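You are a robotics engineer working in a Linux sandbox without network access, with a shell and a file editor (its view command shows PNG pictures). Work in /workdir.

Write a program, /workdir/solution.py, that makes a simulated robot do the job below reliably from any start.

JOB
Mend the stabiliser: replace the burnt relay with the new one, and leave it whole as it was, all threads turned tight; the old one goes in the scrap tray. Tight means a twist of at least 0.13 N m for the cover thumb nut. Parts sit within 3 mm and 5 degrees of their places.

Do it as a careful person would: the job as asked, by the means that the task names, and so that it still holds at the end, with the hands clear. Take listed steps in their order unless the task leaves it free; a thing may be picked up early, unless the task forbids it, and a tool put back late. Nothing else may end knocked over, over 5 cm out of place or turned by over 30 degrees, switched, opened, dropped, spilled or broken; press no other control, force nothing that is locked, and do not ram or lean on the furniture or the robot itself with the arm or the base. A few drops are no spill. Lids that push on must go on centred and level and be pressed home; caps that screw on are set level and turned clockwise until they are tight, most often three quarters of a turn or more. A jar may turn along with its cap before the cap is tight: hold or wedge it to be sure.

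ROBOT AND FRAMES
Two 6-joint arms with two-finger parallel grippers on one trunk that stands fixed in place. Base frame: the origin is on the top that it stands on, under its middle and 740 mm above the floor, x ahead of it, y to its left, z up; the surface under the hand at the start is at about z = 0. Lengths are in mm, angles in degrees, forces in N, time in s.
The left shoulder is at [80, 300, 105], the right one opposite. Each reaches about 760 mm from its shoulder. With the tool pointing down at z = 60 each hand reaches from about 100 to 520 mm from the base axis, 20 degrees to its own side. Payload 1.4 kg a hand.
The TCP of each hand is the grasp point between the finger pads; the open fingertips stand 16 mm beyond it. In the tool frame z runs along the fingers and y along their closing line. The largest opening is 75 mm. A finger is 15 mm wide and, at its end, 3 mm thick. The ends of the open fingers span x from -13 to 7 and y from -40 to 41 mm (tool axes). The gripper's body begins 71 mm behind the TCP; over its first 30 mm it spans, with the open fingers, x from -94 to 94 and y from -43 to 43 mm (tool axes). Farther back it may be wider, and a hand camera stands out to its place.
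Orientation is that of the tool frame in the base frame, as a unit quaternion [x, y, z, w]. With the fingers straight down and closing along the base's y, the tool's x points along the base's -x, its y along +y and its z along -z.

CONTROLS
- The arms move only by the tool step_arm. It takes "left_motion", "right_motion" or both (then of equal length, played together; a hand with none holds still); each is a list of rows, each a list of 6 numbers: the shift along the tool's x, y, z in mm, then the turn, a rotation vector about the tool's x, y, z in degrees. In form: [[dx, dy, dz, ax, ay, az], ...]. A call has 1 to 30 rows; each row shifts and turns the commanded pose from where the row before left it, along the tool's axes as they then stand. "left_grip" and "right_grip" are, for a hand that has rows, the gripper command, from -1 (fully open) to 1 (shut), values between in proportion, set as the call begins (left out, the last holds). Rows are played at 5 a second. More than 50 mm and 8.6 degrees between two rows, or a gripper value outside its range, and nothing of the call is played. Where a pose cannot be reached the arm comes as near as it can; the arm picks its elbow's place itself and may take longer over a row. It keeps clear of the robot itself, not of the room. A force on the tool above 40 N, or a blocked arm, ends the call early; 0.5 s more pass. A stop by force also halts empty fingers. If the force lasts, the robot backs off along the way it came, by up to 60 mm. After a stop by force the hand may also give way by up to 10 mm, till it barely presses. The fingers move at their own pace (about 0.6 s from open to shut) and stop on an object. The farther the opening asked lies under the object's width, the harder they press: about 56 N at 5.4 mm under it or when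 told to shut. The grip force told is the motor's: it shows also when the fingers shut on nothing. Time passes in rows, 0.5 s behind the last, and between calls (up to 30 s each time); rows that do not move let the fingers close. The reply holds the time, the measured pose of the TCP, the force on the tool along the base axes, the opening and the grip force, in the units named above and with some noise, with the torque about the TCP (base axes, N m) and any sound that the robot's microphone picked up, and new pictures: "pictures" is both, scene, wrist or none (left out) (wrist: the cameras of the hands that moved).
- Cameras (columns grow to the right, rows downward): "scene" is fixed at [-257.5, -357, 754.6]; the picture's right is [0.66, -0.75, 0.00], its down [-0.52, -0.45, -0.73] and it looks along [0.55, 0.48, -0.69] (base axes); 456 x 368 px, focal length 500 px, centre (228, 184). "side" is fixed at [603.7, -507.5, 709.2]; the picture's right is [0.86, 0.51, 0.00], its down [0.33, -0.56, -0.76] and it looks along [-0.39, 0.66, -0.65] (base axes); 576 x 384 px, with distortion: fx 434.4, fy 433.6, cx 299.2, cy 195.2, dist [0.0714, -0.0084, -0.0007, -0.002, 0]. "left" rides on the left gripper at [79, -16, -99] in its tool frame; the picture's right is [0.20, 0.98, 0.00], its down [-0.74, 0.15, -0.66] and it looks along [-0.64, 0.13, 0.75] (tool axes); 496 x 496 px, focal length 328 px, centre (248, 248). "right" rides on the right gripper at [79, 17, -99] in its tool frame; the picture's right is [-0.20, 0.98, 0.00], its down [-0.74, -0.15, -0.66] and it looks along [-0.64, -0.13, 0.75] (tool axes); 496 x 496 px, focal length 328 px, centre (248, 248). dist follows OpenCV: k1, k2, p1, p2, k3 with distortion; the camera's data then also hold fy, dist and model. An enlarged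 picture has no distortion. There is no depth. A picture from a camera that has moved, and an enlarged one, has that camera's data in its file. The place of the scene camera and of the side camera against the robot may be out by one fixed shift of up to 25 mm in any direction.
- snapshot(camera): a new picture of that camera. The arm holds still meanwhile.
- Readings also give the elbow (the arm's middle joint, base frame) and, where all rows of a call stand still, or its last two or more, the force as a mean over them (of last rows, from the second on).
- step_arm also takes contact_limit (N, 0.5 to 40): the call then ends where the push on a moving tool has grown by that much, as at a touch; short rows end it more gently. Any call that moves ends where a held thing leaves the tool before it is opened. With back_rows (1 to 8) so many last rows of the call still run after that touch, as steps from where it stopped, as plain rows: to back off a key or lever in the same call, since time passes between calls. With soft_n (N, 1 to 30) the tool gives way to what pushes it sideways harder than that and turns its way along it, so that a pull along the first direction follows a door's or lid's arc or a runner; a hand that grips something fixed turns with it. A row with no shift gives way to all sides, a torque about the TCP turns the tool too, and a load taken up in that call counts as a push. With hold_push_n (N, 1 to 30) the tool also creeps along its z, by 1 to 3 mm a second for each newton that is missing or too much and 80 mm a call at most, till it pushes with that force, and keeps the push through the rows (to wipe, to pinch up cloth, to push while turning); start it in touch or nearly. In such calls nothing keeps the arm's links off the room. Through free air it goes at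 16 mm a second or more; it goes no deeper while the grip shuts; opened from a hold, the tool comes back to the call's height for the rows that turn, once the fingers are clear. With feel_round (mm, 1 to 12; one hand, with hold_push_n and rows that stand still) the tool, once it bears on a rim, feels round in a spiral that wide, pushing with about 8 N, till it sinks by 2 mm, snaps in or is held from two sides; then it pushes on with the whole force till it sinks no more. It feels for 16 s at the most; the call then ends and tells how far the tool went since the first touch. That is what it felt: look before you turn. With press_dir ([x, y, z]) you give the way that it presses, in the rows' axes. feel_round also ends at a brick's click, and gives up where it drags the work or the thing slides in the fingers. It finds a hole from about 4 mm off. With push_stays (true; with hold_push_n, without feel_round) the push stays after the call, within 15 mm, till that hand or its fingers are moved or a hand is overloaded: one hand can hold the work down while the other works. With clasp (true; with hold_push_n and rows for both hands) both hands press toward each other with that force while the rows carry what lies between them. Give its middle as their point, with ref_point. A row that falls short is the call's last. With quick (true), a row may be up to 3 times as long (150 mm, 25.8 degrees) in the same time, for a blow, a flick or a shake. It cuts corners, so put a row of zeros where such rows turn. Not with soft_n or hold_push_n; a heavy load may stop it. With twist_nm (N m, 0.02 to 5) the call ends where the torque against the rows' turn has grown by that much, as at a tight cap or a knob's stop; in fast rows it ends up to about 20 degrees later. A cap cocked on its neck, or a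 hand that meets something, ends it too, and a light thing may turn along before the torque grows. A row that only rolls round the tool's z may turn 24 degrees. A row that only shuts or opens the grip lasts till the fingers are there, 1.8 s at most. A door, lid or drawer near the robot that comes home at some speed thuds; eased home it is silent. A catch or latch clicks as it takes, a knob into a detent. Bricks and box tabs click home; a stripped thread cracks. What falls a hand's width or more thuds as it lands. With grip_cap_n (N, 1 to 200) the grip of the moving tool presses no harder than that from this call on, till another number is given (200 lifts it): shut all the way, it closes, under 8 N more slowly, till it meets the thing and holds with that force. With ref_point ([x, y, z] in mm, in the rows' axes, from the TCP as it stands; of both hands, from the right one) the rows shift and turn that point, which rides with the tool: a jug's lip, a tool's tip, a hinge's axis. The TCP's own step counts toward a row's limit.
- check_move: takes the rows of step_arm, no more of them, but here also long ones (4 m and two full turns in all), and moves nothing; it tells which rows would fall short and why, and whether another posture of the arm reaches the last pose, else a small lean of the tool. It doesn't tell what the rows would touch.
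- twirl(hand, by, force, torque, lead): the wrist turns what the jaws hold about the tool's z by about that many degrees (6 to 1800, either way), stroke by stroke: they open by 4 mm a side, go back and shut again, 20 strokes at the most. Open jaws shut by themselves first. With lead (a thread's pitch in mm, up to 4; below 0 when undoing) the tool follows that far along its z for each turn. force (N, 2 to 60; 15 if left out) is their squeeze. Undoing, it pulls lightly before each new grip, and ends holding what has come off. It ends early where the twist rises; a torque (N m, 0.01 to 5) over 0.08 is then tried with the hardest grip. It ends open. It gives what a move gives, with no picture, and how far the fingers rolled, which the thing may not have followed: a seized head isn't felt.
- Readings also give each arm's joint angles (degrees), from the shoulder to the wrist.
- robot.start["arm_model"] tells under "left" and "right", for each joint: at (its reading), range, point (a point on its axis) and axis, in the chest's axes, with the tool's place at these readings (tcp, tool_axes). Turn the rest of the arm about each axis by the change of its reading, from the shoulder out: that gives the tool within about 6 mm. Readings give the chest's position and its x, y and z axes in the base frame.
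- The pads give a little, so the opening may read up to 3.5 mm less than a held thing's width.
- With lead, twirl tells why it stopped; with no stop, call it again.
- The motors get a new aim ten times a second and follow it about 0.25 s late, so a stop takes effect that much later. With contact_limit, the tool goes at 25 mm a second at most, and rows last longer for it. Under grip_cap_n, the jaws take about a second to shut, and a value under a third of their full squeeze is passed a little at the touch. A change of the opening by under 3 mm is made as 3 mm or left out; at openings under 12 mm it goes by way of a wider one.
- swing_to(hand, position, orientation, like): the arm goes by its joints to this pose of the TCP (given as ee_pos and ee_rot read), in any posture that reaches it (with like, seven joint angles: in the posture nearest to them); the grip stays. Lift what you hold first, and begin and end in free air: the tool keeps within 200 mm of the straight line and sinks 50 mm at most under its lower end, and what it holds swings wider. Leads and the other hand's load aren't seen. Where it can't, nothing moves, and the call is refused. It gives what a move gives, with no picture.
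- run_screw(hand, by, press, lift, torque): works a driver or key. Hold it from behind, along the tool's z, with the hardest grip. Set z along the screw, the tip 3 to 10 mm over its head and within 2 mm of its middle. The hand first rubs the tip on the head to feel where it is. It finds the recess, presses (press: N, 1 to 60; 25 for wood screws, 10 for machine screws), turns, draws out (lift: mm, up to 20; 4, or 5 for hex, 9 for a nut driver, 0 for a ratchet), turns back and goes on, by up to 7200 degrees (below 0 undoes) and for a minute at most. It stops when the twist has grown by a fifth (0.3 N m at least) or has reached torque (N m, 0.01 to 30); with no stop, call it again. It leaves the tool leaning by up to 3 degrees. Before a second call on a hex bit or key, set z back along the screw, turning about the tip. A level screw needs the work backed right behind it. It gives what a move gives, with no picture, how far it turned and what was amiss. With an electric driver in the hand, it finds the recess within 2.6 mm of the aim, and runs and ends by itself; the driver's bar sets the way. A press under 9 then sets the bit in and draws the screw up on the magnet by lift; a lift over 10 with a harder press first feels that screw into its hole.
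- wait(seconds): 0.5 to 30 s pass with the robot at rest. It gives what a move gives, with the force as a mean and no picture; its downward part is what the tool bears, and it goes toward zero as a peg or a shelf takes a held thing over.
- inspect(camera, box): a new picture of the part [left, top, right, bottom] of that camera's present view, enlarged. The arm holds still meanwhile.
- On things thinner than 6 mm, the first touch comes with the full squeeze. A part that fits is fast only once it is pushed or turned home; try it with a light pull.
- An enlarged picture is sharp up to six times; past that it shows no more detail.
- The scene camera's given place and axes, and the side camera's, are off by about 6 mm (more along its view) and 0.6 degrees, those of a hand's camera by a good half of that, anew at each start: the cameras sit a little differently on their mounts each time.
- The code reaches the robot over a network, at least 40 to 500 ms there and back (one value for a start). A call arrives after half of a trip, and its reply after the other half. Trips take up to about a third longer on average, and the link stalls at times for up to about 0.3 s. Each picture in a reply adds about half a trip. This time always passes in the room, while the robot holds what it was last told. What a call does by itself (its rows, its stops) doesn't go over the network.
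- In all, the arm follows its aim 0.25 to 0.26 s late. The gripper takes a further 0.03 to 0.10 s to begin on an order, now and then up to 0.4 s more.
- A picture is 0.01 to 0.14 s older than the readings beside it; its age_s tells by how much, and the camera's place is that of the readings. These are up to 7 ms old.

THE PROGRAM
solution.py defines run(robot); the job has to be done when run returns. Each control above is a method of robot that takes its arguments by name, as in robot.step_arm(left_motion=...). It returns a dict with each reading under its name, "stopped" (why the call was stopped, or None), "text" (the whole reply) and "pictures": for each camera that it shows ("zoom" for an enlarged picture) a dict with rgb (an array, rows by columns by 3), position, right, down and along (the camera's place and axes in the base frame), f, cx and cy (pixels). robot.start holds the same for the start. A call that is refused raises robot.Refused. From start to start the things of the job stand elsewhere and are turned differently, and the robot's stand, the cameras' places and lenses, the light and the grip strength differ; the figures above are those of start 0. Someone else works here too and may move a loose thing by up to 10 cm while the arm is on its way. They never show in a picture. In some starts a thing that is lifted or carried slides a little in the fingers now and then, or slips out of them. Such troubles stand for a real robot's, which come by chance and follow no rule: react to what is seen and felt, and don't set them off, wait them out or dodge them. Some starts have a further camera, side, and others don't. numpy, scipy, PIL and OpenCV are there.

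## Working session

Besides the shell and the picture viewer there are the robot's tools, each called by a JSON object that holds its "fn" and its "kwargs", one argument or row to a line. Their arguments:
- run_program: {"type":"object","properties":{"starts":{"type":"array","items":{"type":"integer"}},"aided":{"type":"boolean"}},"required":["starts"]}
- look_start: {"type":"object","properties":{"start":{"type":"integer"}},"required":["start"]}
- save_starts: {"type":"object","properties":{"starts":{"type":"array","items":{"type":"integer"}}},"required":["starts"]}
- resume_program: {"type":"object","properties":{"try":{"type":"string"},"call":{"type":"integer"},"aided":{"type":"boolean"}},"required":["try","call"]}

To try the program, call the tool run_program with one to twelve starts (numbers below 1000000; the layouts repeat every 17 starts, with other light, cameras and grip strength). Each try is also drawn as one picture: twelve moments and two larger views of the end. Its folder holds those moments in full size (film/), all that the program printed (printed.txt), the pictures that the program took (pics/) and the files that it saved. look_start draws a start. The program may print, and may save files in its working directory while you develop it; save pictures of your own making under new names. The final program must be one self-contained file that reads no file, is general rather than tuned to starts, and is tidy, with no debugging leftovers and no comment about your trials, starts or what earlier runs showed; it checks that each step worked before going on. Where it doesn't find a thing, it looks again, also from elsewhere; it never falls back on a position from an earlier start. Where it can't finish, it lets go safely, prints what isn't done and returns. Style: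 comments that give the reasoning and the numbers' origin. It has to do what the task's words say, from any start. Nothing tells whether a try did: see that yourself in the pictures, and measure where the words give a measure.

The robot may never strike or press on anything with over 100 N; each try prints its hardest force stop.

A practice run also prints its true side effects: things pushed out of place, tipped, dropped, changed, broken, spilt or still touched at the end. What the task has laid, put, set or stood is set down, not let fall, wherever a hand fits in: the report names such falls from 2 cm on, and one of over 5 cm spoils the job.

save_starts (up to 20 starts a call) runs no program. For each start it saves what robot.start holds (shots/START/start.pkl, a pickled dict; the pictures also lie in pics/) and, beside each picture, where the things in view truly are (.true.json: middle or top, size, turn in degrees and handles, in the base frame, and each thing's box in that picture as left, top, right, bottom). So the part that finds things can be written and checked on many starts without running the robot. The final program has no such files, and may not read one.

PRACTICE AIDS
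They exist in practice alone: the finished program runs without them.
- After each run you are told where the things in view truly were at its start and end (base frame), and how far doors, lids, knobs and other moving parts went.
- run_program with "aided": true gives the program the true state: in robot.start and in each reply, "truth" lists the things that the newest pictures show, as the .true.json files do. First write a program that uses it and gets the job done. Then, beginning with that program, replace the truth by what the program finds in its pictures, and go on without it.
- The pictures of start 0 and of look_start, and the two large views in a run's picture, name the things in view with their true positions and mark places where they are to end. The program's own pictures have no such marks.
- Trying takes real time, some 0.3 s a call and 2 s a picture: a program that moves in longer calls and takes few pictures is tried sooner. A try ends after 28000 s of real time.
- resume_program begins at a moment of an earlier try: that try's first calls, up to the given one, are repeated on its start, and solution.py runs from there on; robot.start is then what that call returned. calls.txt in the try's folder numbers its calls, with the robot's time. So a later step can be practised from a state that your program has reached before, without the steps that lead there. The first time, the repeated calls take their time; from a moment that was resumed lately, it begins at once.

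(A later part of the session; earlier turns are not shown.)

```bash
cd /workdir && cat src/g_eyes.py
```

```text
# ----------------------------------------------------------- finding things

def settled(name, old, new):
    """The resting pose old, slid and turned on its level top as near to the pose new as it gets."""
    before, after = middle(name, old), middle(name, new)
    return shift(*after[:2]) @ spin(z=rotvec(new @ inv(old))[2]) @ shift(*-before[:2]) @ old


# The table's corners, counted from the stabiliser. Walls rise from its far edge and its left end.
TABLE = np.array([(-345, -675), (515, 660)])
WALL_BOXES = ((515, -2000, 0), (900, 2000, 2000)), ((-2000, 660, 0), (2000, 1000, 2000))


class Eyes:
    """Keeps track of where everything is. places holds where the parts belong in the stabiliser's
    frame, and fitted names those that are there."""

    def __init__(self, robot):
        self.room = Room()
        # The robot's mast leans back from a round foot on the origin.
        self.room.put("foot", np.eye(4), [((-47, -25, 0), (47, 25, 50)), ((-25, -47, 0), (25, 47, 50)),
                                          ((-38, -38, 0), (38, 38, 50)), ((-34, -34, 0), (34, 34, 120))])
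        self.room.put("mast", shift(z=90) @ spin(y=-23), [((-24, -24, 0), (24, 24, 600))])
        body = Room()
        body.things.update(self.room.things)
        # Until the stabiliser has been found, it is taken to stand in the middle of the hands' reach.
        self.room.put("walls", shift(250), WALL_BOXES)
        self.arms = [Arm(robot, side, self.room, body) for side in ("left", "right")]
        self.cameras = [Camera(robot, name) for name in ("scene", "side") if name in robot.start["pictures"]]
        self.places = {"cover": np.eye(4), "burnt relay": SEAT}
        self.places.update({nut: pose(stud + COVER_TOP * EZ) for nut, stud in zip(NUTS, STUDS)})
        self.fitted, self.carried, self.lost, self.sought = set(self.places), set(), set(), set()
        self.surveyed, self.spared = False, np.zeros(3)
        for arm in self.arms:
            self.room.put(arm.side, pose(arm.base), [((-38, -38, 0), (45, 38, 135)), ((-36, -100, 0), (36, 100, 3))])

    def other(self, arm):
        return self.arms[arm is self.arms[0]]

    def park(self, arm, *stance):
        goal = arm.parking(*stance)
        if abs(goal - arm.q).max() > 5:
            arm.go(goal)

    def park_both(self, first):
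        """Where one arm bars the other's way, it has to go first."""
        try:
            self.park(first)
        except Stuck:
            self.park(self.other(first))
            self.park(first)
        self.park(self.other(first))

    def home(self, name):
        return self.room["chassis"] @ self.places[name]

    def stands(self):
        return self.room["holder"] @ STAND @ spin(z=np.arange(0, 360, 15))

    def put(self, name, T):
        """Notes a thing's place. The stabiliser takes its parts with it."""
        if name == "cover" and name in self.room and T[:3, 0] @ self.room[name][:3, 0] < 0:
            # The cover looks the same from both sides, but it is to go back as it was.
            T = T @ spin(z=180)
        if name == "cover" and name in self.fitted:
            name, T = "chassis", T @ inv(self.places[name])
        self.room.put(name, T)
        if name == "chassis":
            for part in self.fitted:
                self.room.put(part, self.home(part))

    def on_table(self, name, T):
        spot = (middle(name, T) - place(self.room["walls"]))[:2]
        return min(*(spot - TABLE[0]), *(TABLE[1] - spot)) > size(name) / 3

    def outside(self):
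        """What shows of the stabiliser."""
        return "cover" if "cover" in self.fitted else "chassis"

    # -- fitting shapes

    def fit(self, view, name, T, own):
        """Fits a thing that is expected at T; own says how far off it may be, in base axes."""
        nuts = [i for i, nut in enumerate(NUTS) if nut in self.fitted]
        skip = ("chassis", *self.fitted) if name in self.fitted and "relay" not in name else (name,)
        skip = {*skip} - {"cover"} | {name}

        def shape(eye):
            edges = cover_shape(eye, nuts) if name == "cover" else SHAPES[name](eye)
            return edges[self.room.in_sight(carry(T, edges[:, :3]), place(view.T), skip, view.camera)]

        return fit_edges([view], shape, T, seen_from(view, T, *view.camera.doubt, own))

    def close_up(self, camera, name, T, mm):
        """A picture of the thing. Enlarged to under 0.2 mm a pixel, it would show the knurls and
        bevels that the shapes leave out."""
        return camera.look(middle(name, T), max(50, size(name) + 3 * mm + camera.doubt[0]))

    def confirm(self, camera, name, mm=3.0, degrees=3.0):
        """Corrects the place of a thing at rest, and returns its pose as this camera sees it."""
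        guess = self.room[name]
        fit = self.fit(self.close_up(camera, name, guess, mm), name, guess, [mm, mm, 0.3, 0.3, 0.3, degrees])
        # A thing that has slid along one of its sides still fits by half, so such a fit is believed
        # only once the thing has been looked for all over.
        if fit.merit > (0.45 if name in self.sought else 0.58):
            self.put(name, settled(name, guess, fit.T))
            return fit.T
        if fit.count < (30 if fit.quality > 0.3 else 15):
            # Too little of it shows to tell anything new.
            return guess
        raise Lost(name, "doesn't show in its place")

    def visit(self, target, distance, elevation=(45, 85), azimuth=(-180, 180), skip=(), first=None):
        """Takes an empty hand to where it sees the target, the nearer one if it can, and returns it."""
        for arm in sorted(self.arms, key=lambda arm: (arm is not first, norm(target - arm.base))):
            postures = arm.viewpoints(target, distance, elevation, azimuth, skip=(*skip, "arms"))
            if len(postures) and not arm.held:
                if not self.other(arm).held:
                    self.park(self.other(arm))
                arm.go(postures[0], grip=75)
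                return arm
        return None

    def study(self, name, first=None, azimuth=(-180, 180)):
        """Has a close look at a thing, and returns the camera that it was had with."""
        target, distance = middle(name, self.room[name]) + 15 * EZ, np.array([130, 220]) + size(name) / 2
        skip = ("chassis", *self.fitted) if name == self.outside() else (name,)
        # From straight above, a nut looks much the same either way up.
        elevation = (40, 65) if name in NUTS else (45, 85)
        camera = self.visit(target, distance, elevation, azimuth, skip, first) or self.cameras[0]
        T = self.room[name]
        if name not in ("chassis", "holder", *self.fitted) and not ("relay" in name and T[2, 2] > 0.99):
            # From afar, a loose thing's ends and sides are easily taken for each other.
            old = self.fit(self.close_up(camera, name, T, 5), name, T, [5, 5, 0.5, 0.5, 0.5, 5])
            fit, T = self.identify(camera, name, vector(*target[:2], max(lowest(name, T), 0)), [T])
            if fit.merit > 0.5 and (fit.evidence > old.evidence or old.merit < 0.7):
                self.put(name, T)
        self.confirm(camera, name, 5, 5)
        return camera

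    def read_key(self, name, first=None):
        """A relay's outline is the same whichever way its key faces. Only the white marks on its
        top tell, which are bluer than amber, brown or black."""
        x, y = grid(np.arange(-15.5, 16), np.arange(-15.5, 16))
        white = np.any([(x > low[0]) & (y > low[1]) & (x < high[0]) & (y < high[1]) for low, high in MARKS[name]], 0)
        for azimuth in (-180, 180), (-180, 0), (0, 180):
            camera = self.study(name, first, azimuth)
            view, guesses = self.close_up(camera, name, self.room[name], 0), self.room[name] @ spin(z=[0, 90, 180, 270])
            uv = view.project(carry(guesses, vector(x, y, RELAY_TOP)))
            match = np.array([np.corrcoef(blue, white)[0, 1] for blue in view.colour(uv)[..., 2]])
            if view.shows(uv).all() and match.max() > np.sort(match)[-2] + 0.15:
                self.put(name, guesses[match.argmax()])
                return
        raise Stuck(f"the key of the {name} can't be made out")

    # -- searching

    def likely_spots(self, view, name, near=None):
        """Places where a thing of this colour could rest, the likeliest first. A thing that fell or
        was moved is seldom more than 120 mm from the place near."""
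        for other in (*NUTS, "new relay", "burnt relay"):
            if other in self.room:
                view.hide(carry(self.room[other], corners(*BOXES[other][0])))
        x, y = np.meshgrid(*(np.arange(low + 10, high - 10, 4.0) for low, high in TABLE.T), indexing="ij")
        tops = self.room.top(carry(self.room["walls"], vector(x, y).reshape(-1, 3)))
        if name == "cover" and name in self.fitted:
            tops[:, 2] = COVER_BOX[0][2]
        points = tops + middle(name, stances(name)[0]) * (1.5 if name in ("cover", "chassis") else 1)
        uv = view.project(points)
        shown = view.shows(uv)
        shown[shown] = self.room.in_sight(points[shown], place(view.T), looker=view.camera)
        if shown.sum() < 100:
            return np.zeros((0, 3))
        colour = np.log(view.colour(uv.reshape(x.shape + (2,))).reshape(-1, 3) + 12)
        red, green, blue = (colour - np.median(colour[shown], 0)).T
        usual, scatter = TINTS[name]
        off = (vector(red - green, blue - green, (red + green + blue) / 3) - usual) / scatter
        like = ndimage.gaussian_filter((shown * np.exp(-0.5 * (off ** 2).sum(1))).reshape(x.shape), size(name) / 12)
        peak = ((like == ndimage.maximum_filter(like, int(size(name) / 2))) & (like > 0.06)).ravel()
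        spots, like = tops[peak], like.ravel()[peak]
        if near is not None:
            like = like / (1 + (norm((spots - near)[:, :2], axis=1) / 120) ** 4)
        return spots[np.argsort(-like)][:3]

    def identify(self, camera, name, spot, last=()):
        """The best fit of a thing in any of its stances around the spot, and the pose that it then
        rests in. The search misses now and then, so a poor one is made again around its best.
        last holds poses near which a thing that was carried may also have come to lean."""
        mm, tried = 4 + size(name) / 7, []
        view = self.close_up(camera, name, pose(spot) @ stances(name)[0], mm)
        for _ in range(3):
            guesses = pose(spot) @ spin(z=rng.uniform(-10, 10)) @ stances(name)
            if name == "new relay" and "holder" in self.room and norm(spot - place(self.room["holder"])) < 50:
                guesses = np.concatenate([guesses, self.stands()[:6:2]])
            tried += [(self.fit(view, name, T, [mm, mm, 0.5, 0.5, 0.5, 9]), T) for T in guesses]
            tried.sort(key=lambda pair: -pair[0].evidence)
            guess = settled(name, tried[0][1], tried[0][0].T)
            fit = self.fit(view, name, guess, [3, 3, 0.5, 0.5, 0.5, 3])
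            if fit.merit > (0.85 if name in NUTS else 0.7) and fit.count > 2 * size(name):
                return fit, settled(name, guess, fit.T)
            spot = vector(*(middle(name, guess)[:2] + rng.normal(size=2) * mm / 2), spot[2])
        if len(last) and name in self.carried - self.fitted:
            free = self.tumbled(view, name, [guess, *last] + [near.T for near, _ in tried[2:11:3]])
            if free.merit > 0.66 and free.evidence > 1.3 * fit.evidence:
                # A nut is too small for its size to tell its distance; it rests on what is under it.
                sight = place(free.T) - place(view.T)
                return free, pose((name in NUTS) * sight * (spot[2] - lowest(name, free.T)) / sight[2]) @ free.T
        return fit, settled(name, guess, fit.T)

    def tumbled(self, view, name, guesses):
        """The best fit of a thing that has fallen and may lean on others at any slant. Poses are
        drawn around the guesses, and then ever nearer around those that fit best."""
        centre, fits = pose(middle(name, np.eye(4))), [Fit(T) for T in guesses]
        for scale in 1.0, 0.8, 0.5, 0.25:
            spread = scale * np.repeat([8 + size(name) / 8, 14], 3)
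            steps = centre @ screw(rng.normal(size=(32, 6)) * spread) @ inv(centre)
            fits += [self.fit(view, name, fits[k % len(fits)].T @ step, spread / 2) for k, step in enumerate(steps)]
            fits = sorted(fits, key=lambda fit: -fit.evidence)[:5]
        return self.fit(view, name, fits[0].T, [2] * 6)

    def lookouts(self, near=None, glimpses=()):
        """The fixed cameras, then the hands: around the place near, and then over the whole table.
        Places that have been added to glimpses meanwhile are looked at first. Until the tall things
        have been found, the hands only turn inward where they are parked."""
        yield from self.cameras
        if not self.surveyed:
            for arm in self.arms:
                for yaw, tilt in (-30, 22), (-25, 50):
                    self.park(arm, yaw, tilt)
                    yield arm
                self.park(arm)
            return
        spots = carry(self.room["walls"], vector(*grid((90, -140), (250, 0, -250, 500, -500))))
        looks, followed = [(spot, (-180, 180)) for spot in spots], 0
        if near is not None:
            looks.sort(key=lambda look: norm(look[0] - near))
            looks[:0] = [(near, side) for side in ((-180, -60), (60, 180), (-60, 60))]
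        while looks or glimpses[followed:]:
            looks[:0], followed = [(spot, (-180, 180)) for spot in glimpses[followed:]], len(glimpses)
            spot, side = looks.pop(0)
            arm = self.visit(self.room.top(spot[None] * [1, 1, 0])[0] + 20 * EZ, (240, 380), (55, 88), side)
            if arm:
                yield arm

    def sightings(self, name):
        """Fits of the thing and the poses that it then rests in, from more and more places. Where
        its colour shows but its shape doesn't fit, it may be half hidden from there."""
        parts = ["chassis", *self.fitted] if name == self.outside() else [name]
        known = {part: self.room.things[part] for part in parts if part in self.room}
        near, last, glimpses = None, (), []
        if name in known:
            near = middle(name, self.room[name])
            last = shift(z=np.linspace(0, middle(name, stances(name)[0])[2] - near[2], 4)) @ self.room[name]
        for camera in self.lookouts(near, glimpses):
            # Where the thing was must not hide it; but the arms still keep clear of that place.
            for part in known:
                self.room.take(part)
            spots = self.likely_spots(camera.look(), name, near)
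            fits = (self.identify(camera, name, spot, last) for spot in spots)
            found = next(((fit, T) for fit, T in fits if fit.merit > 0.6 and self.on_table(name, T)), None)
            self.room.things.update(known)
            if found:
                yield found
            elif len(spots) and all(norm(spots[0] - spot) > 60 for spot in glimpses):
                glimpses.append(spots[0])
        raise Stuck(f"the {name} can't be found")

    def find(self, name):
        """Searches until a close look bears a sighting out, and returns the camera of that look."""
        things = dict(self.room.things)
        for _, T in self.sightings(name):
            self.put(name, T)
            try:
                return self.study(name)
            except Lost:
                self.room.things = dict(things)

    def find_again(self, name):
        """A fitted part has either been moved with the stabiliser or has come out of it, and a
        loose one may have dropped back into its place. A nut can be told from its twin only if
        the stabiliser's place is sure."""
        self.sought.add(name)
        if name in ("chassis", *self.fitted, *NUTS):
            camera = self.find(self.outside())
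        if name in ("chassis", *self.fitted):
            if name in ("chassis", "cover"):
                return
            home = self.home(name)
            if self.fit(self.close_up(camera, name, home, 2), name, home, [1, 1, 1, 1, 1, 2]).merit > 0.45:
                return
            self.fitted.discard(name)
            self.carried.add(name)
        self.find(name)
        if name in self.places and name != "cover" and self.room[name][2, 2] > 0.99:
            if (abs(place(inv(self.home(name)) @ self.room[name])) < [3, 3, 12]).all():
                self.fitted.add(name)

    def find_leaflet(self, views):
        """Tries every place from which the leaflet would face the robot for light paper inside its
        border and none outside. 22 mm to either side allow for the cameras' errors."""
        x, y, yaw = grid(np.arange(240, 640, 14), np.arange(-420, 421, 14), np.arange(-48, 49, 6))
        poses = shift(x, y) @ spin(z=yaw) @ LEAFLET_LEAN
        border, score = leaflet_shape(None)[::5], np.zeros(len(poses))
        for view in views:
            light = np.log(ndimage.grey_closing(view.rgb.mean(2), 9) + 12)
            rings = []
            for way in (22, 8, -22, -45):
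                uv = view.project(carry(poses, border[:, :3] + way * border[:, 6:9]))
                u, v = np.clip(uv, 0, [view.w - 1, view.h - 1]).astype(int).transpose(2, 0, 1)
                rings.append(np.where(view.shows(uv), light[v, u], np.nan))
            step = np.fmax(*rings[:2]) - np.fmax(*rings[2:])
            front = carry(inv(poses), place(view.T))[:, 2] > 0
            score += front * np.nansum(np.clip((step - 0.1) / 0.4, -1, 1), 1)
        return poses[score.argmax()]

    def put_leaflet(self, T, margin):
        """The board, and the prop behind it."""
        side, top = LEAFLET[0] / 2 + margin, LEAFLET[1] + margin
        self.room.put("leaflet", T, [((-side, -margin, -30), (side, top, margin)), ((-side, 60, -170), (side, 200, 0))])

    # -- getting to know the room

    def calibrate_arms(self):
        """Shows each hand's camera the closed stabiliser from seven very different postures."""
        sights = []
        for arm in self.arms:
            visited, good, arm.doubt = [], 0, (8.0, 2.5)
            while good < 7:
                if len(visited) - good > 3:
                    raise Lost("cover", "doesn't show in its place")
                S = self.room["chassis"]
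                postures = arm.viewpoints(place(S) + 110 * EZ, (170, 270) if good else (230, 330), (30, 88),
                                          skip=("chassis", *self.fitted))
                if not len(postures):
                    raise Stuck(f"the {arm.side} hand gets no sight of the stabiliser")
                if visited:
                    novelty = norm((postures[:, None] - visited) * [1, 1, 1, 1, 1, 0.6], axis=2).min(1)
                    postures = postures[np.argsort(-novelty)[len(postures) // 8:]]
                arm.go(postures[0])
                visited.append(arm.q)
                view, mm = arm.look(), 1 if sights else 15
                fit = self.fit(view, "cover", S, [mm, mm, 0, 0, 0, 1 if sights else 3])
                if fit.merit > 0.6:
                    sights.append((arm, view, fit))
                    S, misses = calibrate(sights, S)
                    self.put("chassis", S)
                    arm.doubt, good = (4.0, 1.0), good + 1
            arm.doubt = (1.0, 0.25)
            self.park(arm)
        if np.median(misses) > 1.5:
            raise Lost("cover", "moved while it was being measured")

    def survey(self):
        """Finds the tall things roughly, and then sets all cameras right by the stabiliser."""
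        # No loose thing is higher than a lying relay.
        self.room.table = 35.0
        for arm in self.arms:
            for height in (150, 120, 180):
                arm.move(arm.facing(arm.base + [200, arm.mirror * 60, height]), tries=1)
                if arm.find_mount():
                    break
            self.park(arm)
        # No hand can go for a close look yet, so it takes a quarter of the evidence of a full view.
        self.put("cover", next(T for fit, T in self.sightings("cover") if fit.evidence > 35))
        self.room.put("walls", pose(place(self.room["chassis"])), WALL_BOXES)
        self.put_leaflet(self.find_leaflet([camera.look() for camera in self.lookouts()]), 35)
        self.calibrate_arms()
        S = self.room["chassis"]
        for camera in self.cameras:
            fit = self.fit(self.close_up(camera, "cover", S, 5), "cover", S, np.zeros(6))
            if fit.merit > 0.6:
                camera.error, camera.doubt = S @ inv(fit.T) @ camera.error, (2.0, 0.2)
        views = [camera.look() for camera in self.lookouts()]
        leaflet = self.find_leaflet(views)
        fit = fit_edges(views, leaflet_shape, leaflet, seen_from(views[0], leaflet, 1, 0.1, [15, 15, 0, 0, 0, 4]))
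        self.put_leaflet(*(fit.T, 6) if fit.merit > 0.35 else (leaflet, 25))
        self.surveyed = True

    def find_parts(self):
        names = ("holder", "tray", "new relay")
        for name in names:
            if name not in self.room:
                self.put(name, next(self.sightings(name))[1])
        for name in names:
            self.study(name)
        self.room.table = 0.0
```

```bash
cd /workdir && cat src/e_room.py src/c_shapes.py src/z_dbg.py
```

```text
# --------------------------------------------------------------- obstacles

class Stuck(Exception):
    """A step that can't be finished; the text tells what went wrong."""


class Lost(Stuck):
    """A thing isn't where it was thought to be."""

    def __init__(self, name, why):
        super().__init__(f"the {name} {why}")
        self.name = name


def beads(a, b, first, last, n):
    """n balls (x, y, z, radius) from a to b, their radius going from first to last."""
    return np.linspace([*a, first], [*b, last], n)


def balls_of(boxes, wanted):
    """Balls of about that radius which together fill the boxes."""
    out = []
    for low, high in boxes:
        extent = np.subtract(high, low)
        radius = min(wanted, extent.min() / 2)
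        axes = [np.linspace(a + radius, b - radius, int(np.ceil((b - a - 2 * radius) / (1.5 * wanted))) + 1)
                for a, b in zip(low, high)]
        centres = vector(*grid(*axes))
        out.append(np.c_[centres, np.full(len(centres), 1.25 * radius)])
    return np.vstack(out)


def carry_balls(T, balls):
    centres = carry(T, balls[:, :3])
    return np.concatenate([centres, np.broadcast_to(balls[:, 3:], centres.shape[:-1] + (1,))], -1)


def ball_gap(a, b):
    """The least gap between two sets of balls."""
    A, B = a[..., :3], b[..., :3]
    square = (A ** 2).sum(-1)[..., None] + (B ** 2).sum(-1)[..., None, :] - 2 * A @ np.swapaxes(B, -1, -2)
    return (np.sqrt(np.maximum(square, 0)) - a[..., 3:] - b[..., None, :, 3]).min((-1, -2))


class Room:
    """What stands on the table, by name: each thing is a pose and some boxes in its own axes.
    While small things may lie anywhere, the table counts as being as high as they are."""

    def __init__(self):
        self.things, self.arms, self.table = {}, [], 0.0

    def __getitem__(self, name):
        return self.things[name][0]

    def __contains__(self, name):
        return name in self.things

    def put(self, name, T, boxes=None):
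        self.things[name] = (T, np.array(BOXES[name] if boxes is None else boxes, float))

    def take(self, name):
        self.things.pop(name, None)

    def gap(self, balls, skip=()):
        """The least gap between the balls and any thing; below 0 where they meet."""
        gap = np.full(balls.shape[:-1], np.inf) if "table" in skip else balls[..., 2] - self.table
        for name, (T, boxes) in self.things.items():
            if name not in skip:
                X = carry(inv(T), balls[..., :3])
                for low, high in boxes:
                    x, y, z = (np.maximum(low[k] - X[..., k], X[..., k] - high[k]) for k in range(3))
                    outside = np.sqrt(np.maximum(x, 0) ** 2 + np.maximum(y, 0) ** 2 + np.maximum(z, 0) ** 2)
                    gap = np.minimum(gap, outside + np.minimum(np.maximum(np.maximum(x, y), z), 0))
        return (gap - balls[..., 3]).min(-1)

    def top(self, points):
        """The points, which lie on the table, raised to the top of whatever stands there."""
        tops = points.copy()
        for name, (T, boxes) in self.things.items():
            if name in BOXES and T[2, 2] > 0.99:
                X = carry(inv(T), points)[..., :2]
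                for low, high in boxes:
                    within = ((X > low[:2]) & (X < high[:2])).all(-1)
                    tops[within, 2] = np.maximum(tops[within, 2], T[2, 3] + high[2])
        return tops

    def in_sight(self, points, eye, skip=(), looker=None):
        """Which of the points show from eye past the things and the arms. What the looker's own
        hand hides is marked in its pictures."""
        clear = np.ones(len(points), bool)
        for name, (T, boxes) in self.things.items():
            if name not in (*skip, "walls"):
                clear &= ~blocked(carry(inv(T), points), carry(inv(T), eye), boxes)
        for arm in self.arms:
            *links, hand, load = arm.bulk_now()
            balls = np.vstack([*links, load] + [hand] * (arm is not looker))
            along = unit(points - eye) @ (balls[:, :3] - eye).T
            met = ((balls[:, :3] - eye) ** 2).sum(1) - along ** 2 < balls[:, 3] ** 2
            clear &= ~(met & (along > 0) & (along < norm(points - eye, axis=1)[:, None])).any(1)
        return clear

# ------------------------------------------------------------------ shapes
# Sizes were measured by fitting these outlines to many pictures. The stabiliser's frame lies on
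# the table under its middle; x points from its front panel to its back, y along its length.

COVER_BOX = ((-60.9, -93, 45.6), (60.9, 93, 122))
HANDLE_BOX = ((-6.8, -40.5, 140), (6.8, 40.5, 152))
STUDS = (vector(-36, 72), vector(36, -72))
COVER_TOP, HOLE_RADIUS, STUD_TOP, NUT_HEIGHT, NUT_RADIUS = 122.0, 4.3, 133.0, 12.9, 11.2
NUT_BOXES = (((-NUT_RADIUS, -NUT_RADIUS, 0), (NUT_RADIUS, NUT_RADIUS, NUT_HEIGHT)),)
# A thumb nut is a knurled rim on a narrower collar.
NUT_RIM, NUT_COLLAR = drum(0, NUT_RADIUS, 4.3, NUT_HEIGHT), drum(0, 7.4, 0, 4.3)
CHASSIS_BOX = ((-64, -96, 6), (64, 96, 46))
CORE_BOX = ((-6.6, -6.7, 46), (22.6, 58.5, 103.4))
COIL_BOX = ((-24, 8, 54), (40, 44, 94))
SOCKET, SOCKET_RADIUS, SOCKET_TOP = vector(-12, -46), 17.0, 62.0
# A relay's frame lies in the underside of its square flange; z leads away from the pins, and the
# key faces -x. Pressed home, it is turned like the stabiliser.
SEAT = pose(SOCKET + 66 * EZ)
RELAY_MIDDLE, RELAY_TOP, PIN_TIP = 15.3, 48.6, -17.9
RELAY_BOXES = (((-17.5, -17.5, 0), (17.5, 17.5, RELAY_TOP)), ((-10, -10, PIN_TIP), (10, 10, 0)))
# On a relay's top a white mark points to the key; the new one also has a white label there.
KEY_MARK, LABEL = ((-16, -2.05), (-8.9, 2.05)), ((-5.5, -14), (11.55, 14))
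MARKS = {"burnt relay": [KEY_MARK], "new relay": [KEY_MARK, LABEL]}
# The holder has a round hole for the pins, so a relay stands in it on its boss, turned any way.
HOLDER_BOX, STAND = ((-30, -30, 0), (30, 30, 20)), shift(z=24)
# The leaflet leans back by 30 degrees on a prop. Its frame lies in the middle of its foot, with y
# up the printed face and z out of it.
LEAFLET, LEAFLET_LEAN = (422.0, 303.0), spin(z=-90) @ spin(x=60)


def cover_shape(eye, nuts=()):
    """The cover, with these of its two nuts screwed down on it."""
    rows = [block(eye, *COVER_BOX, BLUE, 5)]
    for i, stud in enumerate(STUDS):
        rows.append(ring(stud + (COVER_TOP + NUT_HEIGHT) * EZ, NUT_RADIUS, YELLOW) if i in nuts else
                    ring(stud + COVER_TOP * EZ, HOLE_RADIUS, DARK, 1, 12))
    handle = outline(eye, corners(*HANDLE_BOX, 2), np.negative(BLUE), 0.5, 5)
    return np.vstack([unhidden(np.vstack(rows), eye, HANDLE_BOX), handle])


def chassis_shape(eye):
    socket = drum(SOCKET, SOCKET_RADIUS, 46, SOCKET_TOP)
    studs = [rod(eye, stud, 3.9, 48, 118, YELLOW) for stud in STUDS]
    studs += [rod(eye, stud, 2.7, 124, 131, LIGHT, 1, 2) for stud in STUDS]
    rows = np.vstack([outline(eye, corners(*CHASSIS_BOX, 2), ANY), outline(eye, socket, DARK, 1, 1.5), *studs])
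    core = outline(eye, corners(*CORE_BOX, 1), DARK, 0.7)
    return unhidden(np.vstack([unhidden(rows, eye, CORE_BOX), core]), eye, COIL_BOX)


def relay_shape(eye, new=True):
    """The new relay has a clear amber case with a red coil in it, the burnt one a dark case.
    Flange, boss and spigot are all black, so their edges show only against other things."""
    flange_box, case_box = ((-17.4, -17.4, 0), (17.4, 17.4, 4.4)), ((-17.5, -17.5, 4.4), RELAY_BOXES[0][1])
    plug_boxes = ((-14.5, -8, -4), (14.5, 8, 0)), ((-8, -14.5, -4), (8, 14.5, 0)), RELAY_BOXES[1]
    case = outline(eye, corners(*RELAY_BOXES[0], 2), YELLOW if new else DARK, 1, 2)
    flange = outline(eye, corners(*flange_box, 0.6), DARK, 1, 2)
    boss = outline(eye, drum(0, 14.7, -4, 0), DARK, 1, 2)
    spigot = outline(eye, drum(0, 3.7, PIN_TIP, -4), DARK, 1, 1.2)
    rows = [unhidden(case[case[:, 2] > 6], eye, flange_box), unhidden(flange[flange[:, 2] >= 2], eye, case_box),
            apart(unhidden(flange[flange[:, 2] < 2], eye, case_box), eye, *plug_boxes),
            apart(np.vstack([boss[boss[:, 2] < -0.3], spigot[spigot[:, 2] < -15]]), eye, flange_box, case_box)]
    # The coil shows from the sides, except the key's.
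    sight = unit(eye - 21 * EZ)
    if new and sight[0] > -0.6 and sight[2] < 0.7:
        rows.append(unhidden(rod(eye, 4 * EX, 8.8, 10, 32, RED, 0.5, 2), eye, flange_box))
    if unit(eye - RELAY_TOP * EZ)[2] > 0.2:
        rows += [frame(*mark, RELAY_TOP + 0.4, WHITE, 2.0) for mark in MARKS["new relay" if new else "burnt relay"]]
    return np.vstack(rows)


def burnt_shape(eye):
    return relay_shape(eye, False)


def holder_shape(eye):
    return np.vstack([outline(eye, corners(*HOLDER_BOX), RED, 1, 3), ring(20 * EZ, 11, DARK)])


def tray_shape(eye):
    """Its rim and its foot are rounded, so the outline is that of a lower body."""
    return outline(eye, np.vstack([drum(corner, 10, 2, 23.5) for corner in vector(*grid((-40, 40), (-50, 50)))]), RED)


def nut_shape(eye):
    """A thumb nut, with the origin in the middle of its collar's end. Both sides weigh about the
    same, so that neither is preferred for having more edges."""
    rim, collar = outline(eye, NUT_RIM, YELLOW, 1, 1.5), outline(eye, NUT_COLLAR, ANY, 1, 1.5)
    up = unit(eye - NUT_HEIGHT / 2 * EZ)[2]
    if up > 0.2:
        return np.vstack([rim, ring(NUT_HEIGHT * EZ, 3.25, DARK, 2, 16)])
    if up > -0.2:
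        return np.vstack([rim[rim[:, 2] > 4.5], collar[collar[:, 2] < 4]])
    return np.vstack([unhidden(rim, eye, ((-6, -6, 0), (6, 6, 4))), rod(eye, 0 * EZ, 7.4, 0, 4, ANY, 0.7, 1.3),
                      ring(0 * EZ, 7.4, ANY, 0.7), ring(0 * EZ, 3.7, DARK, 1, 16)])


def leaflet_shape(eye):
    return frame((-LEAFLET[0] / 2, 0), (LEAFLET[0] / 2, LEAFLET[1]), 0, LIGHT, 8)


NUTS = ("first nut", "second nut")
SHAPES = {"chassis": chassis_shape, "cover": cover_shape, "first nut": nut_shape, "second nut": nut_shape,
          "new relay": relay_shape, "burnt relay": burnt_shape, "holder": holder_shape, "tray": tray_shape}
# What the hands have to keep clear of.
BOXES = {
    "chassis": [((-67, -96, 0), (64, 96, 46)), CORE_BOX, COIL_BOX, (SOCKET + [-16, -16, 46], SOCKET + [16, 16, 62])]
    + [(stud + [-3.5, -3.5, 46], stud + [3.5, 3.5, STUD_TOP]) for stud in STUDS]
    + [(post + [-4, -4, 46], post + [4, 4, 73]) for post in vector(*grid((-54, 54), (-86, 86)))],
    "cover": [COVER_BOX, ((-7, -41, 122), (7, 41, 152))],
    "first nut": NUT_BOXES,
    "second nut": NUT_BOXES,
    "new relay": RELAY_BOXES,
    "burnt relay": RELAY_BOXES,
    "holder": [HOLDER_BOX],
    "tray": [((-50, -60, 0), (50, 60, 4)), ((-50, -60, 0), (-46, 60, 25)), ((46, -60, 0), (50, 60, 25)),
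             ((-50, -60, 0), (50, -56, 25)), ((-50, 56, 0), (50, 60, 25))],
}
# Colours against the grey table: the logarithms of red over green, of blue over green and of the
# brightness, as their usual values and how far they scatter.
TINTS = {
    "chassis": ((0.05, -0.2, 0.6), (0.1, 0.12, 0.3)),
    "cover": ((-0.42, 0.27, -0.3), (0.17, 0.15, 0.5)),
    "first nut": ((0.24, -1.0, -0.3), (0.15, 0.35, 0.5)),
    "second nut": ((0.24, -1.0, -0.3), (0.15, 0.35, 0.5)),
    "new relay": ((0.55, -0.55, -1.0), (0.33, 0.25, 0.5)),
    "burnt relay": ((0.2, -0.12, -1.0), (0.13, 0.12, 0.4)),
    "holder": ((0.6, 0.22, 0.25), (0.22, 0.13, 0.5)),
    "tray": ((1.4, -0.18, -0.5), (0.35, 0.15, 0.5)),
}


def middle(name, T):
    return carry(T, np.mean(BOXES[name][0], 0))


def size(name):
    """The radius of a ball around the thing's middle that holds it."""
    points = np.reshape(BOXES[name], (-1, 3))
    return norm(points - np.mean(BOXES[name][0], 0), axis=1).max()


def lowest(name, T):
    """The height of the thing's lowest point."""
    points = [NUT_RIM, NUT_COLLAR] if name in NUTS else [corners(*box) for box in BOXES[name]]
    return carry(T, np.vstack(points))[..., 2].min(-1)


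def stances(name):
    """The poses that a thing may rest in on a level top, with its middle over the origin."""
    if "relay" in name:
        lying = spin(z=np.arange(0, 360, 30)) @ shift(z=17.5) @ spin(x=-90) @ shift(z=-RELAY_MIDDLE)
        return np.concatenate([lying, spin(z=[0, 30, 60]) @ shift(z=RELAY_TOP) @ spin(x=180)])
    if name in NUTS:
        on_rim = spin(z=np.arange(0, 360, 30)) @ shift(z=NUT_RADIUS) @ spin(y=90) @ shift(z=-NUT_HEIGHT / 2)
        return np.concatenate([[np.eye(4), shift(z=NUT_HEIGHT) @ spin(y=180)], on_rim])
    alike = {"chassis": 360, "cover": 180, "tray": 180, "holder": 90}[name]
    return spin(z=np.arange(-alike // 2, alike // 2, 22.5)) @ shift(z=-BOXES[name][0][0][2])


def layings(name):
    """Ways to lay a thing down, as poses in the axes of its first stance; how far it sinks from
    each when let go; and the number of the way that it then lies in."""
    if name in NUTS:
        # A nut drops on either end from a lean of 30 degrees, and on its rim from one of 20.
        wide, narrow = np.array([0, 15, -15, 30, -30]), np.array([90, 100, 110])
        leans = np.r_[wide, narrow, -narrow, 180 + wide]
        T, ends = spin(y=leans) @ shift(z=-NUT_HEIGHT / 2), np.repeat([0, 5, 8, 11], [5, 3, 3, 5])
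        return shift(z=-lowest(name, T)) @ T, abs(leans - leans[ends]) / 3, ends
    if "relay" not in name:
        return np.eye(4)[None], np.zeros(1), np.zeros(1, int)
    # A relay may lie on any face. Held from one end, it can't be laid flat; it is leant on the
    # other end, 33 mm from its middle, and sinks on its side.
    lean, face = grid((0, 15, -15, 30, -30, 45, -45, 60), range(0, 360, 90))
    end = np.where(lean < 0, 33, -33)
    T = shift(y=end) @ spin(x=lean - 90) @ spin(z=face) @ shift(z=-RELAY_MIDDLE - end)
    T = shift(z=-lowest(name, T)) @ T
    return inv(stances(name)[0]) @ T, abs(carry(T, RELAY_MIDDLE * EZ)[:, 2] - 17.5), np.zeros(len(T), int)


# The fingers' outlines as the left hand's camera sees them (the right hand is its mirror image):
# which finger, whether the edge is its back, and the two ends as x, way out from the pad, z.
FINGER_EDGES = (
    (-1, True, (5.48, 2.75, 15.85), (5.47, 7.16, -8.82)),
    (-1, True, (5.77, 6.35, -8.81), (5.7, 24.55, -52.14)),
    (-1, False, (-4.68, -0.91, 15.08), (-57.56, 2.64, -39.87)),
    (1, True, (5.86, 3.3, 12.45), (5.84, 8.75, -17.3)),
    (1, True, (6.08, 9.79, -17.29), (5.66, 22.49, -46.64)),
    (1, False, (-5.57, -0.48, 15.27), (-51.94, 2.43, -35.44)),
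    (1, False, (7.16, 0.16, 15.61), (-4.59, 0.13, 15.84)),
)
# Hulls that hide things from the camera: a finger (as above) and the rail that carries both.
FINGER_HULLS = (
    ((7.3, -1, 17.5), (-6, -1, 17.5), (7.3, 3.5, 17.5), (-6, 3.5, 17.5), (7.3, 9, -13), (7.3, -1, -13), (-31, 0, -13)),
    ((7.3, 8, -11), (7.3, -1, -11), (-29, 0, -11), (7.3, 28, -55), (7.3, 0, -55), (-73, 2, -55), (-73, 28, -55)),
)
RAIL_BOX = ((-90, -60, -74), (14, 60, -70))
# Balls (x, y, z, radius) that fill a finger, and the rest of the hand with its camera.
FINGER_BALLS = ((5, 1.5, 14, 2.5), (-3, 1.5, 14, 2.5), (4, 3, 0, 4), (-14, 3, 0, 4.5), (2, 5, -15, 7), (-24, 5, -15, 8),
                (-1, 8, -32, 11), (-20, 8, -32, 11), (-38, 8, -32, 12), (-6, 12, -54, 17), (-33, 12, -54, 17),
                (-58, 12, -54, 17), (-80, 12, -59, 17))
HAND_BALLS = np.array([(x, y, -86, 24) for x in (-8, -44, -80) for y in (-40, 0, 40)]
                      + [(-44, 0, -125, 42), (84, -16, -106, 25), (50, -14, -116, 15), (15, -10, -126, 15)], float)


def finger_points(points, finger, opening, mirror):
    points = np.array(points, float)
    points[:, 1] = mirror * finger * (points[:, 1] + opening / 2)
    return points


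def finger_shape(opening, mirror):
    rows = []
    for finger, back, a, b in FINGER_EDGES:
        a, b = finger_points([a, b], finger, opening, mirror)
        inward = mirror * finger * (-EY if back else EY)
        rows.append(line(a + 0.1 * (b - a), b - 0.1 * (b - a), inward, DARK, 1, 1.5 if b[2] > -20 else 3))
    return np.vstack(rows)


import pickle,time,sys,traceback
np.set_printoptions(precision=1,suppress=True,linewidth=190)
import builtins
LF=[]
def print(*a,loud=False,**k):
    if not LF:LF.append(open('log.txt','w'))
    k.pop('file',None)
    if a and isinstance(a[0],str) and a[0].startswith('Trouble'):
        e=sys.exc_info()[1];a=(a[0]+' @'+'/'.join(f.name for f in traceback.extract_tb(e.__traceback__)[1:])[-70:],)
        if not isinstance(e,Stuck):builtins.print(traceback.format_exc(limit=-3));builtins.print(traceback.format_exc(),file=LF[0])
    builtins.print(*a,**k,file=LF[0],flush=True)
    if loud or a and isinstance(a[0],str) and a[0].startswith(('Trouble','NOT','== END','Not done','Done')):builtins.print(LAST.get('t'),*[x[:130] if isinstance(x,str) else x for x in a],**k)
CF=[]
LOG=[];VERB=2;RESUME=None;STOP=None;CALLS=[0];LAST={};TRUTH={}
class Proxy:
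    def __init__(s,robot,start=None):s.r=robot;s.start=start or robot.start;s.Refused=robot.Refused
    def __getattr__(s,k):
        f=getattr(s.r,k)
        def g(**kw):
            r=f(**kw);CALLS[0]+=1;LAST.update({k:r[k] for k in r if k!='pictures'})
            for t in r.get('truth',[]):
                if 'centre' in t:TRUTH[t['name']+(str(int(t['centre'][1]>TRUTH.get('voltage stabiliser',{'centre':[0,0]})['centre'][1])) if 'nut' in t['name'] else '')]=dict(t,t=r.get('t',LAST.get('t')))
            if not CF:CF.append(open('steps.txt','w'))
            if k=='step_arm':
                sd=[x for x in('left','right') if x+'_motion' in kw]
                builtins.print(CALLS[0],r['t'],stack()[-50:],*[f"{x[0]} n{len(kw[x+'_motion'])} p{r[x+'_ee_pos']} f{r[x+'_force']} o{r[x+'_opening']} q{np.round(r[x+'_joint angles']).astype(int)}" for x in sd],'|',' / '.join(l for l in r['text'].split('\n') if not l.startswith(('left_','right_','t:','chest','truth')))[:260],file=CF[0],flush=True)
            if k=='step_arm' and (r.get('stopped') or r.get('heard')):print('   !',r['t'],(r.get('stopped') or '')[:120],r.get('heard') or '',stack())
            return r
        return g
def stack():
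    f=sys._getframe(1);o=[]
    while f:
        if f.f_code.co_filename==stack.__code__.co_filename and f.f_code.co_name not in('g','stack','w','run','attempt','<lambda>','<listcomp>','fit_edges','fit','play','trace','follow'):o.append(f.f_code.co_name)
        f=f.f_back
    return '/'.join(o[::-1])
def keep(tag,v,**k):
    LOG.append(dict(tag=tag,jpg=cv2.imencode('.png',np.uint8(np.clip(v.rgb+.5,0,255)))[1] if not LOG or LOG[-1].get('id')!=id(v) else None,id=id(v),f=v.f,c=v.c,T=v.T,hidden=np.packbits(v.hidden),tool=getattr(v,'tool',None),t=LAST.get('t'),**k));HOLD[:]=[v]
HOLD=[]
def dump(): pickle.dump(LOG,open('log.pkl','wb'))
_fit=fit_edges
def fit_edges(views,shape,T,spread,search=True):
    f=_fit(views,shape,T,spread,search);fr=sys._getframe(1);name=''
    while fr and not name:name=fr.f_locals.get('name','');fr=fr.f_back
    st=stack()
    for v in views:keep(st+':'+str(name),v,fit=f.T,guess=T,spread=spread,quality=f.quality,count=f.count,edges=shape(carry(inv(f.T),place(v.T))).astype(np.float32))
    if VERB>2 or VERB>1 and 'identify' not in st and 'calibrate' not in st:print(f'   [{len(LOG)-1}]',st[-48:],name,round(f.quality,2),round(f.count),unscrew(inv(T)@f.T))
    return f
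def wrap_method(cls,name,after):
    f=getattr(cls,name)
    def w(self,*a,**k):
        r=f(self,*a,**k);after(self,r,*a,**k);return r
    setattr(cls,name,w)
TN={'new relay':'new relay','burnt relay':'burnt relay','holder':'relay holder','tray':'scrap tray','cover':'stabiliser cover','chassis':'voltage stabiliser'}
def tr(n):
    t=TRUTH.get(TN.get(n,n));return (t['centre'],t['yaw'],t['tilt']) if t else ''
wrap_method(Eyes,'find',lambda s,r,n:print('  found',n,LAST['t'],middle(n,s.room[n]),round(float(heading(s.room[n][:3,2 if abs(s.room[n][2,2])<.5 else 0]))),'truth',tr(n)))
wrap_method(Eyes,'identify',lambda s,r,c,n,spot,*x:VERB>1 and print(f'   [{len(LOG)-1}] identify',getattr(c,'name',None) or c.side,n,spot,round(r[0].merit,2),round(r[0].count),middle(n,r[1]),round(float(between(r[1][:3,2],EZ)))))
wrap_method(Eyes,'put_leaflet',lambda s,r,T,m:print('  leaflet',carry(T@inv(LEAFLET_LEAN),[94,0,0]),round(float(heading(T[:3,0]))),'truth',tr('leaflet')))
wrap_method(Eyes,'calibrate_arms',lambda s,r:print('  S',unscrew(s.room['chassis']),tr('chassis'),*[a.errors for a in s.arms],*[place(inv(a.given_mount)@a.mount) for a in s.arms]))
wrap_method(Arm,'lower',lambda s,r,T,*a:VERB>1 and print('   lower',stack()[-30:],a,unscrew(T@inv(s.T))[3:],place(s.T)-place(T),s.force))
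_cc=np.corrcoef
def _c(a,b):
    r=_cc(a,b);print(f'   key {r[0,1]:.2f}',end='');return r
np.corrcoef=_c
wrap_method(Eyes,'read_key',lambda s,r,n,*a:print(' ->',n,round(float(heading(s.room[n][:3,0]))),tr(n)))
wrap_method(Job,'tighten',lambda s,r,a,n,c,roll,fr:print('  tight',r,round(fr,2),a.torque[2],a.opening,round(a.rolled()-roll)))
wrap_method(Job,'stroke',lambda s,r,a,n,c,*x,**k:VERB>1 and print('   stroke',x,place(a.T)-c,a.force,a.torque[2],a.opening,round(a.rolled()),[t['centre'][2] for k,t in TRUTH.items() if 'nut' in k][:0]))
def gs(g):return f'b{between(g[:3,2],-EZ):.0f} {place(g)}'
wrap_method(Hands,'next_move',lambda s,r,n,t:print('  move',n,r[0].side,gs(r[1]),None if r[2] is None else place(r[2])))
wrap_method(Hands,'set_down',lambda s,r,a,g:print('  set down',place(g),round(float(between(g[:3,2],EZ)))))
wrap_method(Job,'plan_pull',lambda s,r:print('  pull',r[0].side,gs(r[1])))
wrap_method(Job,'hold_down',lambda s,r,a,l:print('  press',carry(inv(s.room['chassis'])@a.T,16*EZ),between(a.T[:3,2],-EZ).round(),round(r),a.force[2],len(a.mishaps)))
def _lean(s,r,*a):
    st=stack()
    if VERB>1:print('   bear',st[-20:],s.side[0],place(s.T),s.force,s.torque*10,s.opening,np.array([a.force[2] for a in s.room.arms if a is not s]))
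wrap_method(Arm,'bear',_lean)
_fl=Eyes.find_leaflet
def _fl2(s,views):
    for v in views:keep('leaflet0',v)
    return _fl(s,views)
Eyes.find_leaflet=_fl2
def state(job):
    return dict(start=job.arms[0].robot.start,things=dict(job.room.things),table=job.room.table,calls=CALLS[0],rng=rng.bit_generator.state,
      arms=[{k:v for k,v in a.__dict__.items() if k in('errors','mount','load','held','grasp','doubt','mishaps')} for a in job.arms],
      cams=[(c.error,c.doubt) for c in job.cameras],more={k:(v.copy() if hasattr(v,'copy') else v) for k,v in job.__dict__.items() if k not in('robot','room','arms','cameras')})
def restore(robot,st):
    j=Job(Proxy(robot,st['start']));j.room.things=st['things'];j.room.table=st['table'];CALLS[0]=st['calls'];rng.bit_generator.state=st['rng']
    for a,d in zip(j.arms,st['arms']):a.__dict__.update(d);a.set_errors(a.errors);a.note(robot.start)
    for c,(e,d) in zip(j.cameras,st['cams']):c.error,c.doubt=e,d
    LAST['t']=robot.start['t'];j.__dict__.update(st['more']);return j
def run(robot):
    states={};k0=0;LAST['t']=0
    if RESUME:
        import glob
        k0=RESUME[1];job=restore(robot,pickle.load(open(glob.glob(f'/workdir/runs/{RESUME[0]}*/states.pkl')[0],'rb'))[k0])
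    else:
        st=dict(robot.start)
        if NOSIDE and drng(robot).random()<NOSIDE:st['pictures']={k:v for k,v in st['pictures'].items() if k!='side'};print('no side',loud=True)
        job=Job(Proxy(robot,st))
    steps=job.steps();t0=time.time()
    try:
        for k,(words,step) in list(enumerate(steps))[k0:STOP]:
            states[k]=state(job);print(f'== {k} {words} call {CALLS[0]} t {LAST["t"]} real {time.time()-t0:.0f}')
            if not job.attempt(step,TRIES):
                print('NOT DONE',words);job.give_up();return
        states[k+1]=state(job);print(f'== END call {CALLS[0]} t {LAST["t"]} real {time.time()-t0:.0f}')
    finally:dump();pickle.dump(states,open('states.pkl','wb'))
TRIES=6;NOSIDE=0

DROP=0;MOVE=0;WHAT=('relay','cover');DR={}
def drng(robot):
    if 'g' not in DR:DR['g']=np.random.default_rng(int(abs(np.array(robot.start['left_ee_pos']+robot.start['right_ee_pos'])@[10,1e3,1e5,7,13,1e2])))
    return DR['g']
_play=Arm.play
def play(s,rows,grip=None,**o):
    st=stack()
    if DROP and s.held and any(w in s.held for w in WHAT) and not any(w in st for w in('pull','recover','bear','give_up')) and s.held not in DR.get('fitted',()):
        g=drng(s.robot);key=(st.split('/')[0],s.held)
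        if key not in DR:DR[key]=int(g.integers(3,12)) if g.random()<DROP else -1
        DR[key]-=1
        if DR[key]==0 and 'lower' not in st:
            name=s.held;s.held=None;_play(s,rows[:2],GRIPS[name][1]+8);_play(s,np.zeros((2,6)));s.held=name
            print('DROP',name,st[-40:],middle(name,s.T@inv(s.grasp)),loud=True)
            return _play(s,np.zeros((3,6)),0)
    return _play(s,rows,grip,**o)
Arm.play=play
_att=Job.attempt
def attempt(s,step,tries=6):
    n=getattr(step,'__name__','')
    if MOVE and n in('scrap','plug','put_cover_on','<lambda>') and 'chassis' in s.room:
        g=drng(s.arms[0].robot)
        names={'scrap':['tray'],'plug':['new relay','holder'],'put_cover_on':['cover']}.get(n,[x for x in NUTS if x not in s.fitted][:1] if 'new relay' in s.fitted else [])
        for name in names:
            if g.random()<MOVE:
                for _ in range(50):
                    T=pose(g.uniform(30,100)*bearing(g.uniform(0,360)))@s.room[name]@(np.eye(4) if 'relay' in name else spin(z=g.uniform(-15,15)))
                    if s.room.gap(carry_balls(T,balls_of(BOXES[name],10)),(name,'table'))>5:
                        print('MOVE',name,place(T)-place(s.room[name]),loud=True);s.room.put(name,T);break
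    return _att(s,step,tries)
Job.attempt=attempt
_pf=Hands.push_free
def push_free(s,n):
    T=s.room[n];_pf(s,n)
    if T is not s.room[n]:print('  pushed',n,middle(n,T),middle(n,s.room[n]),tr(n))
Hands.push_free=push_free
```

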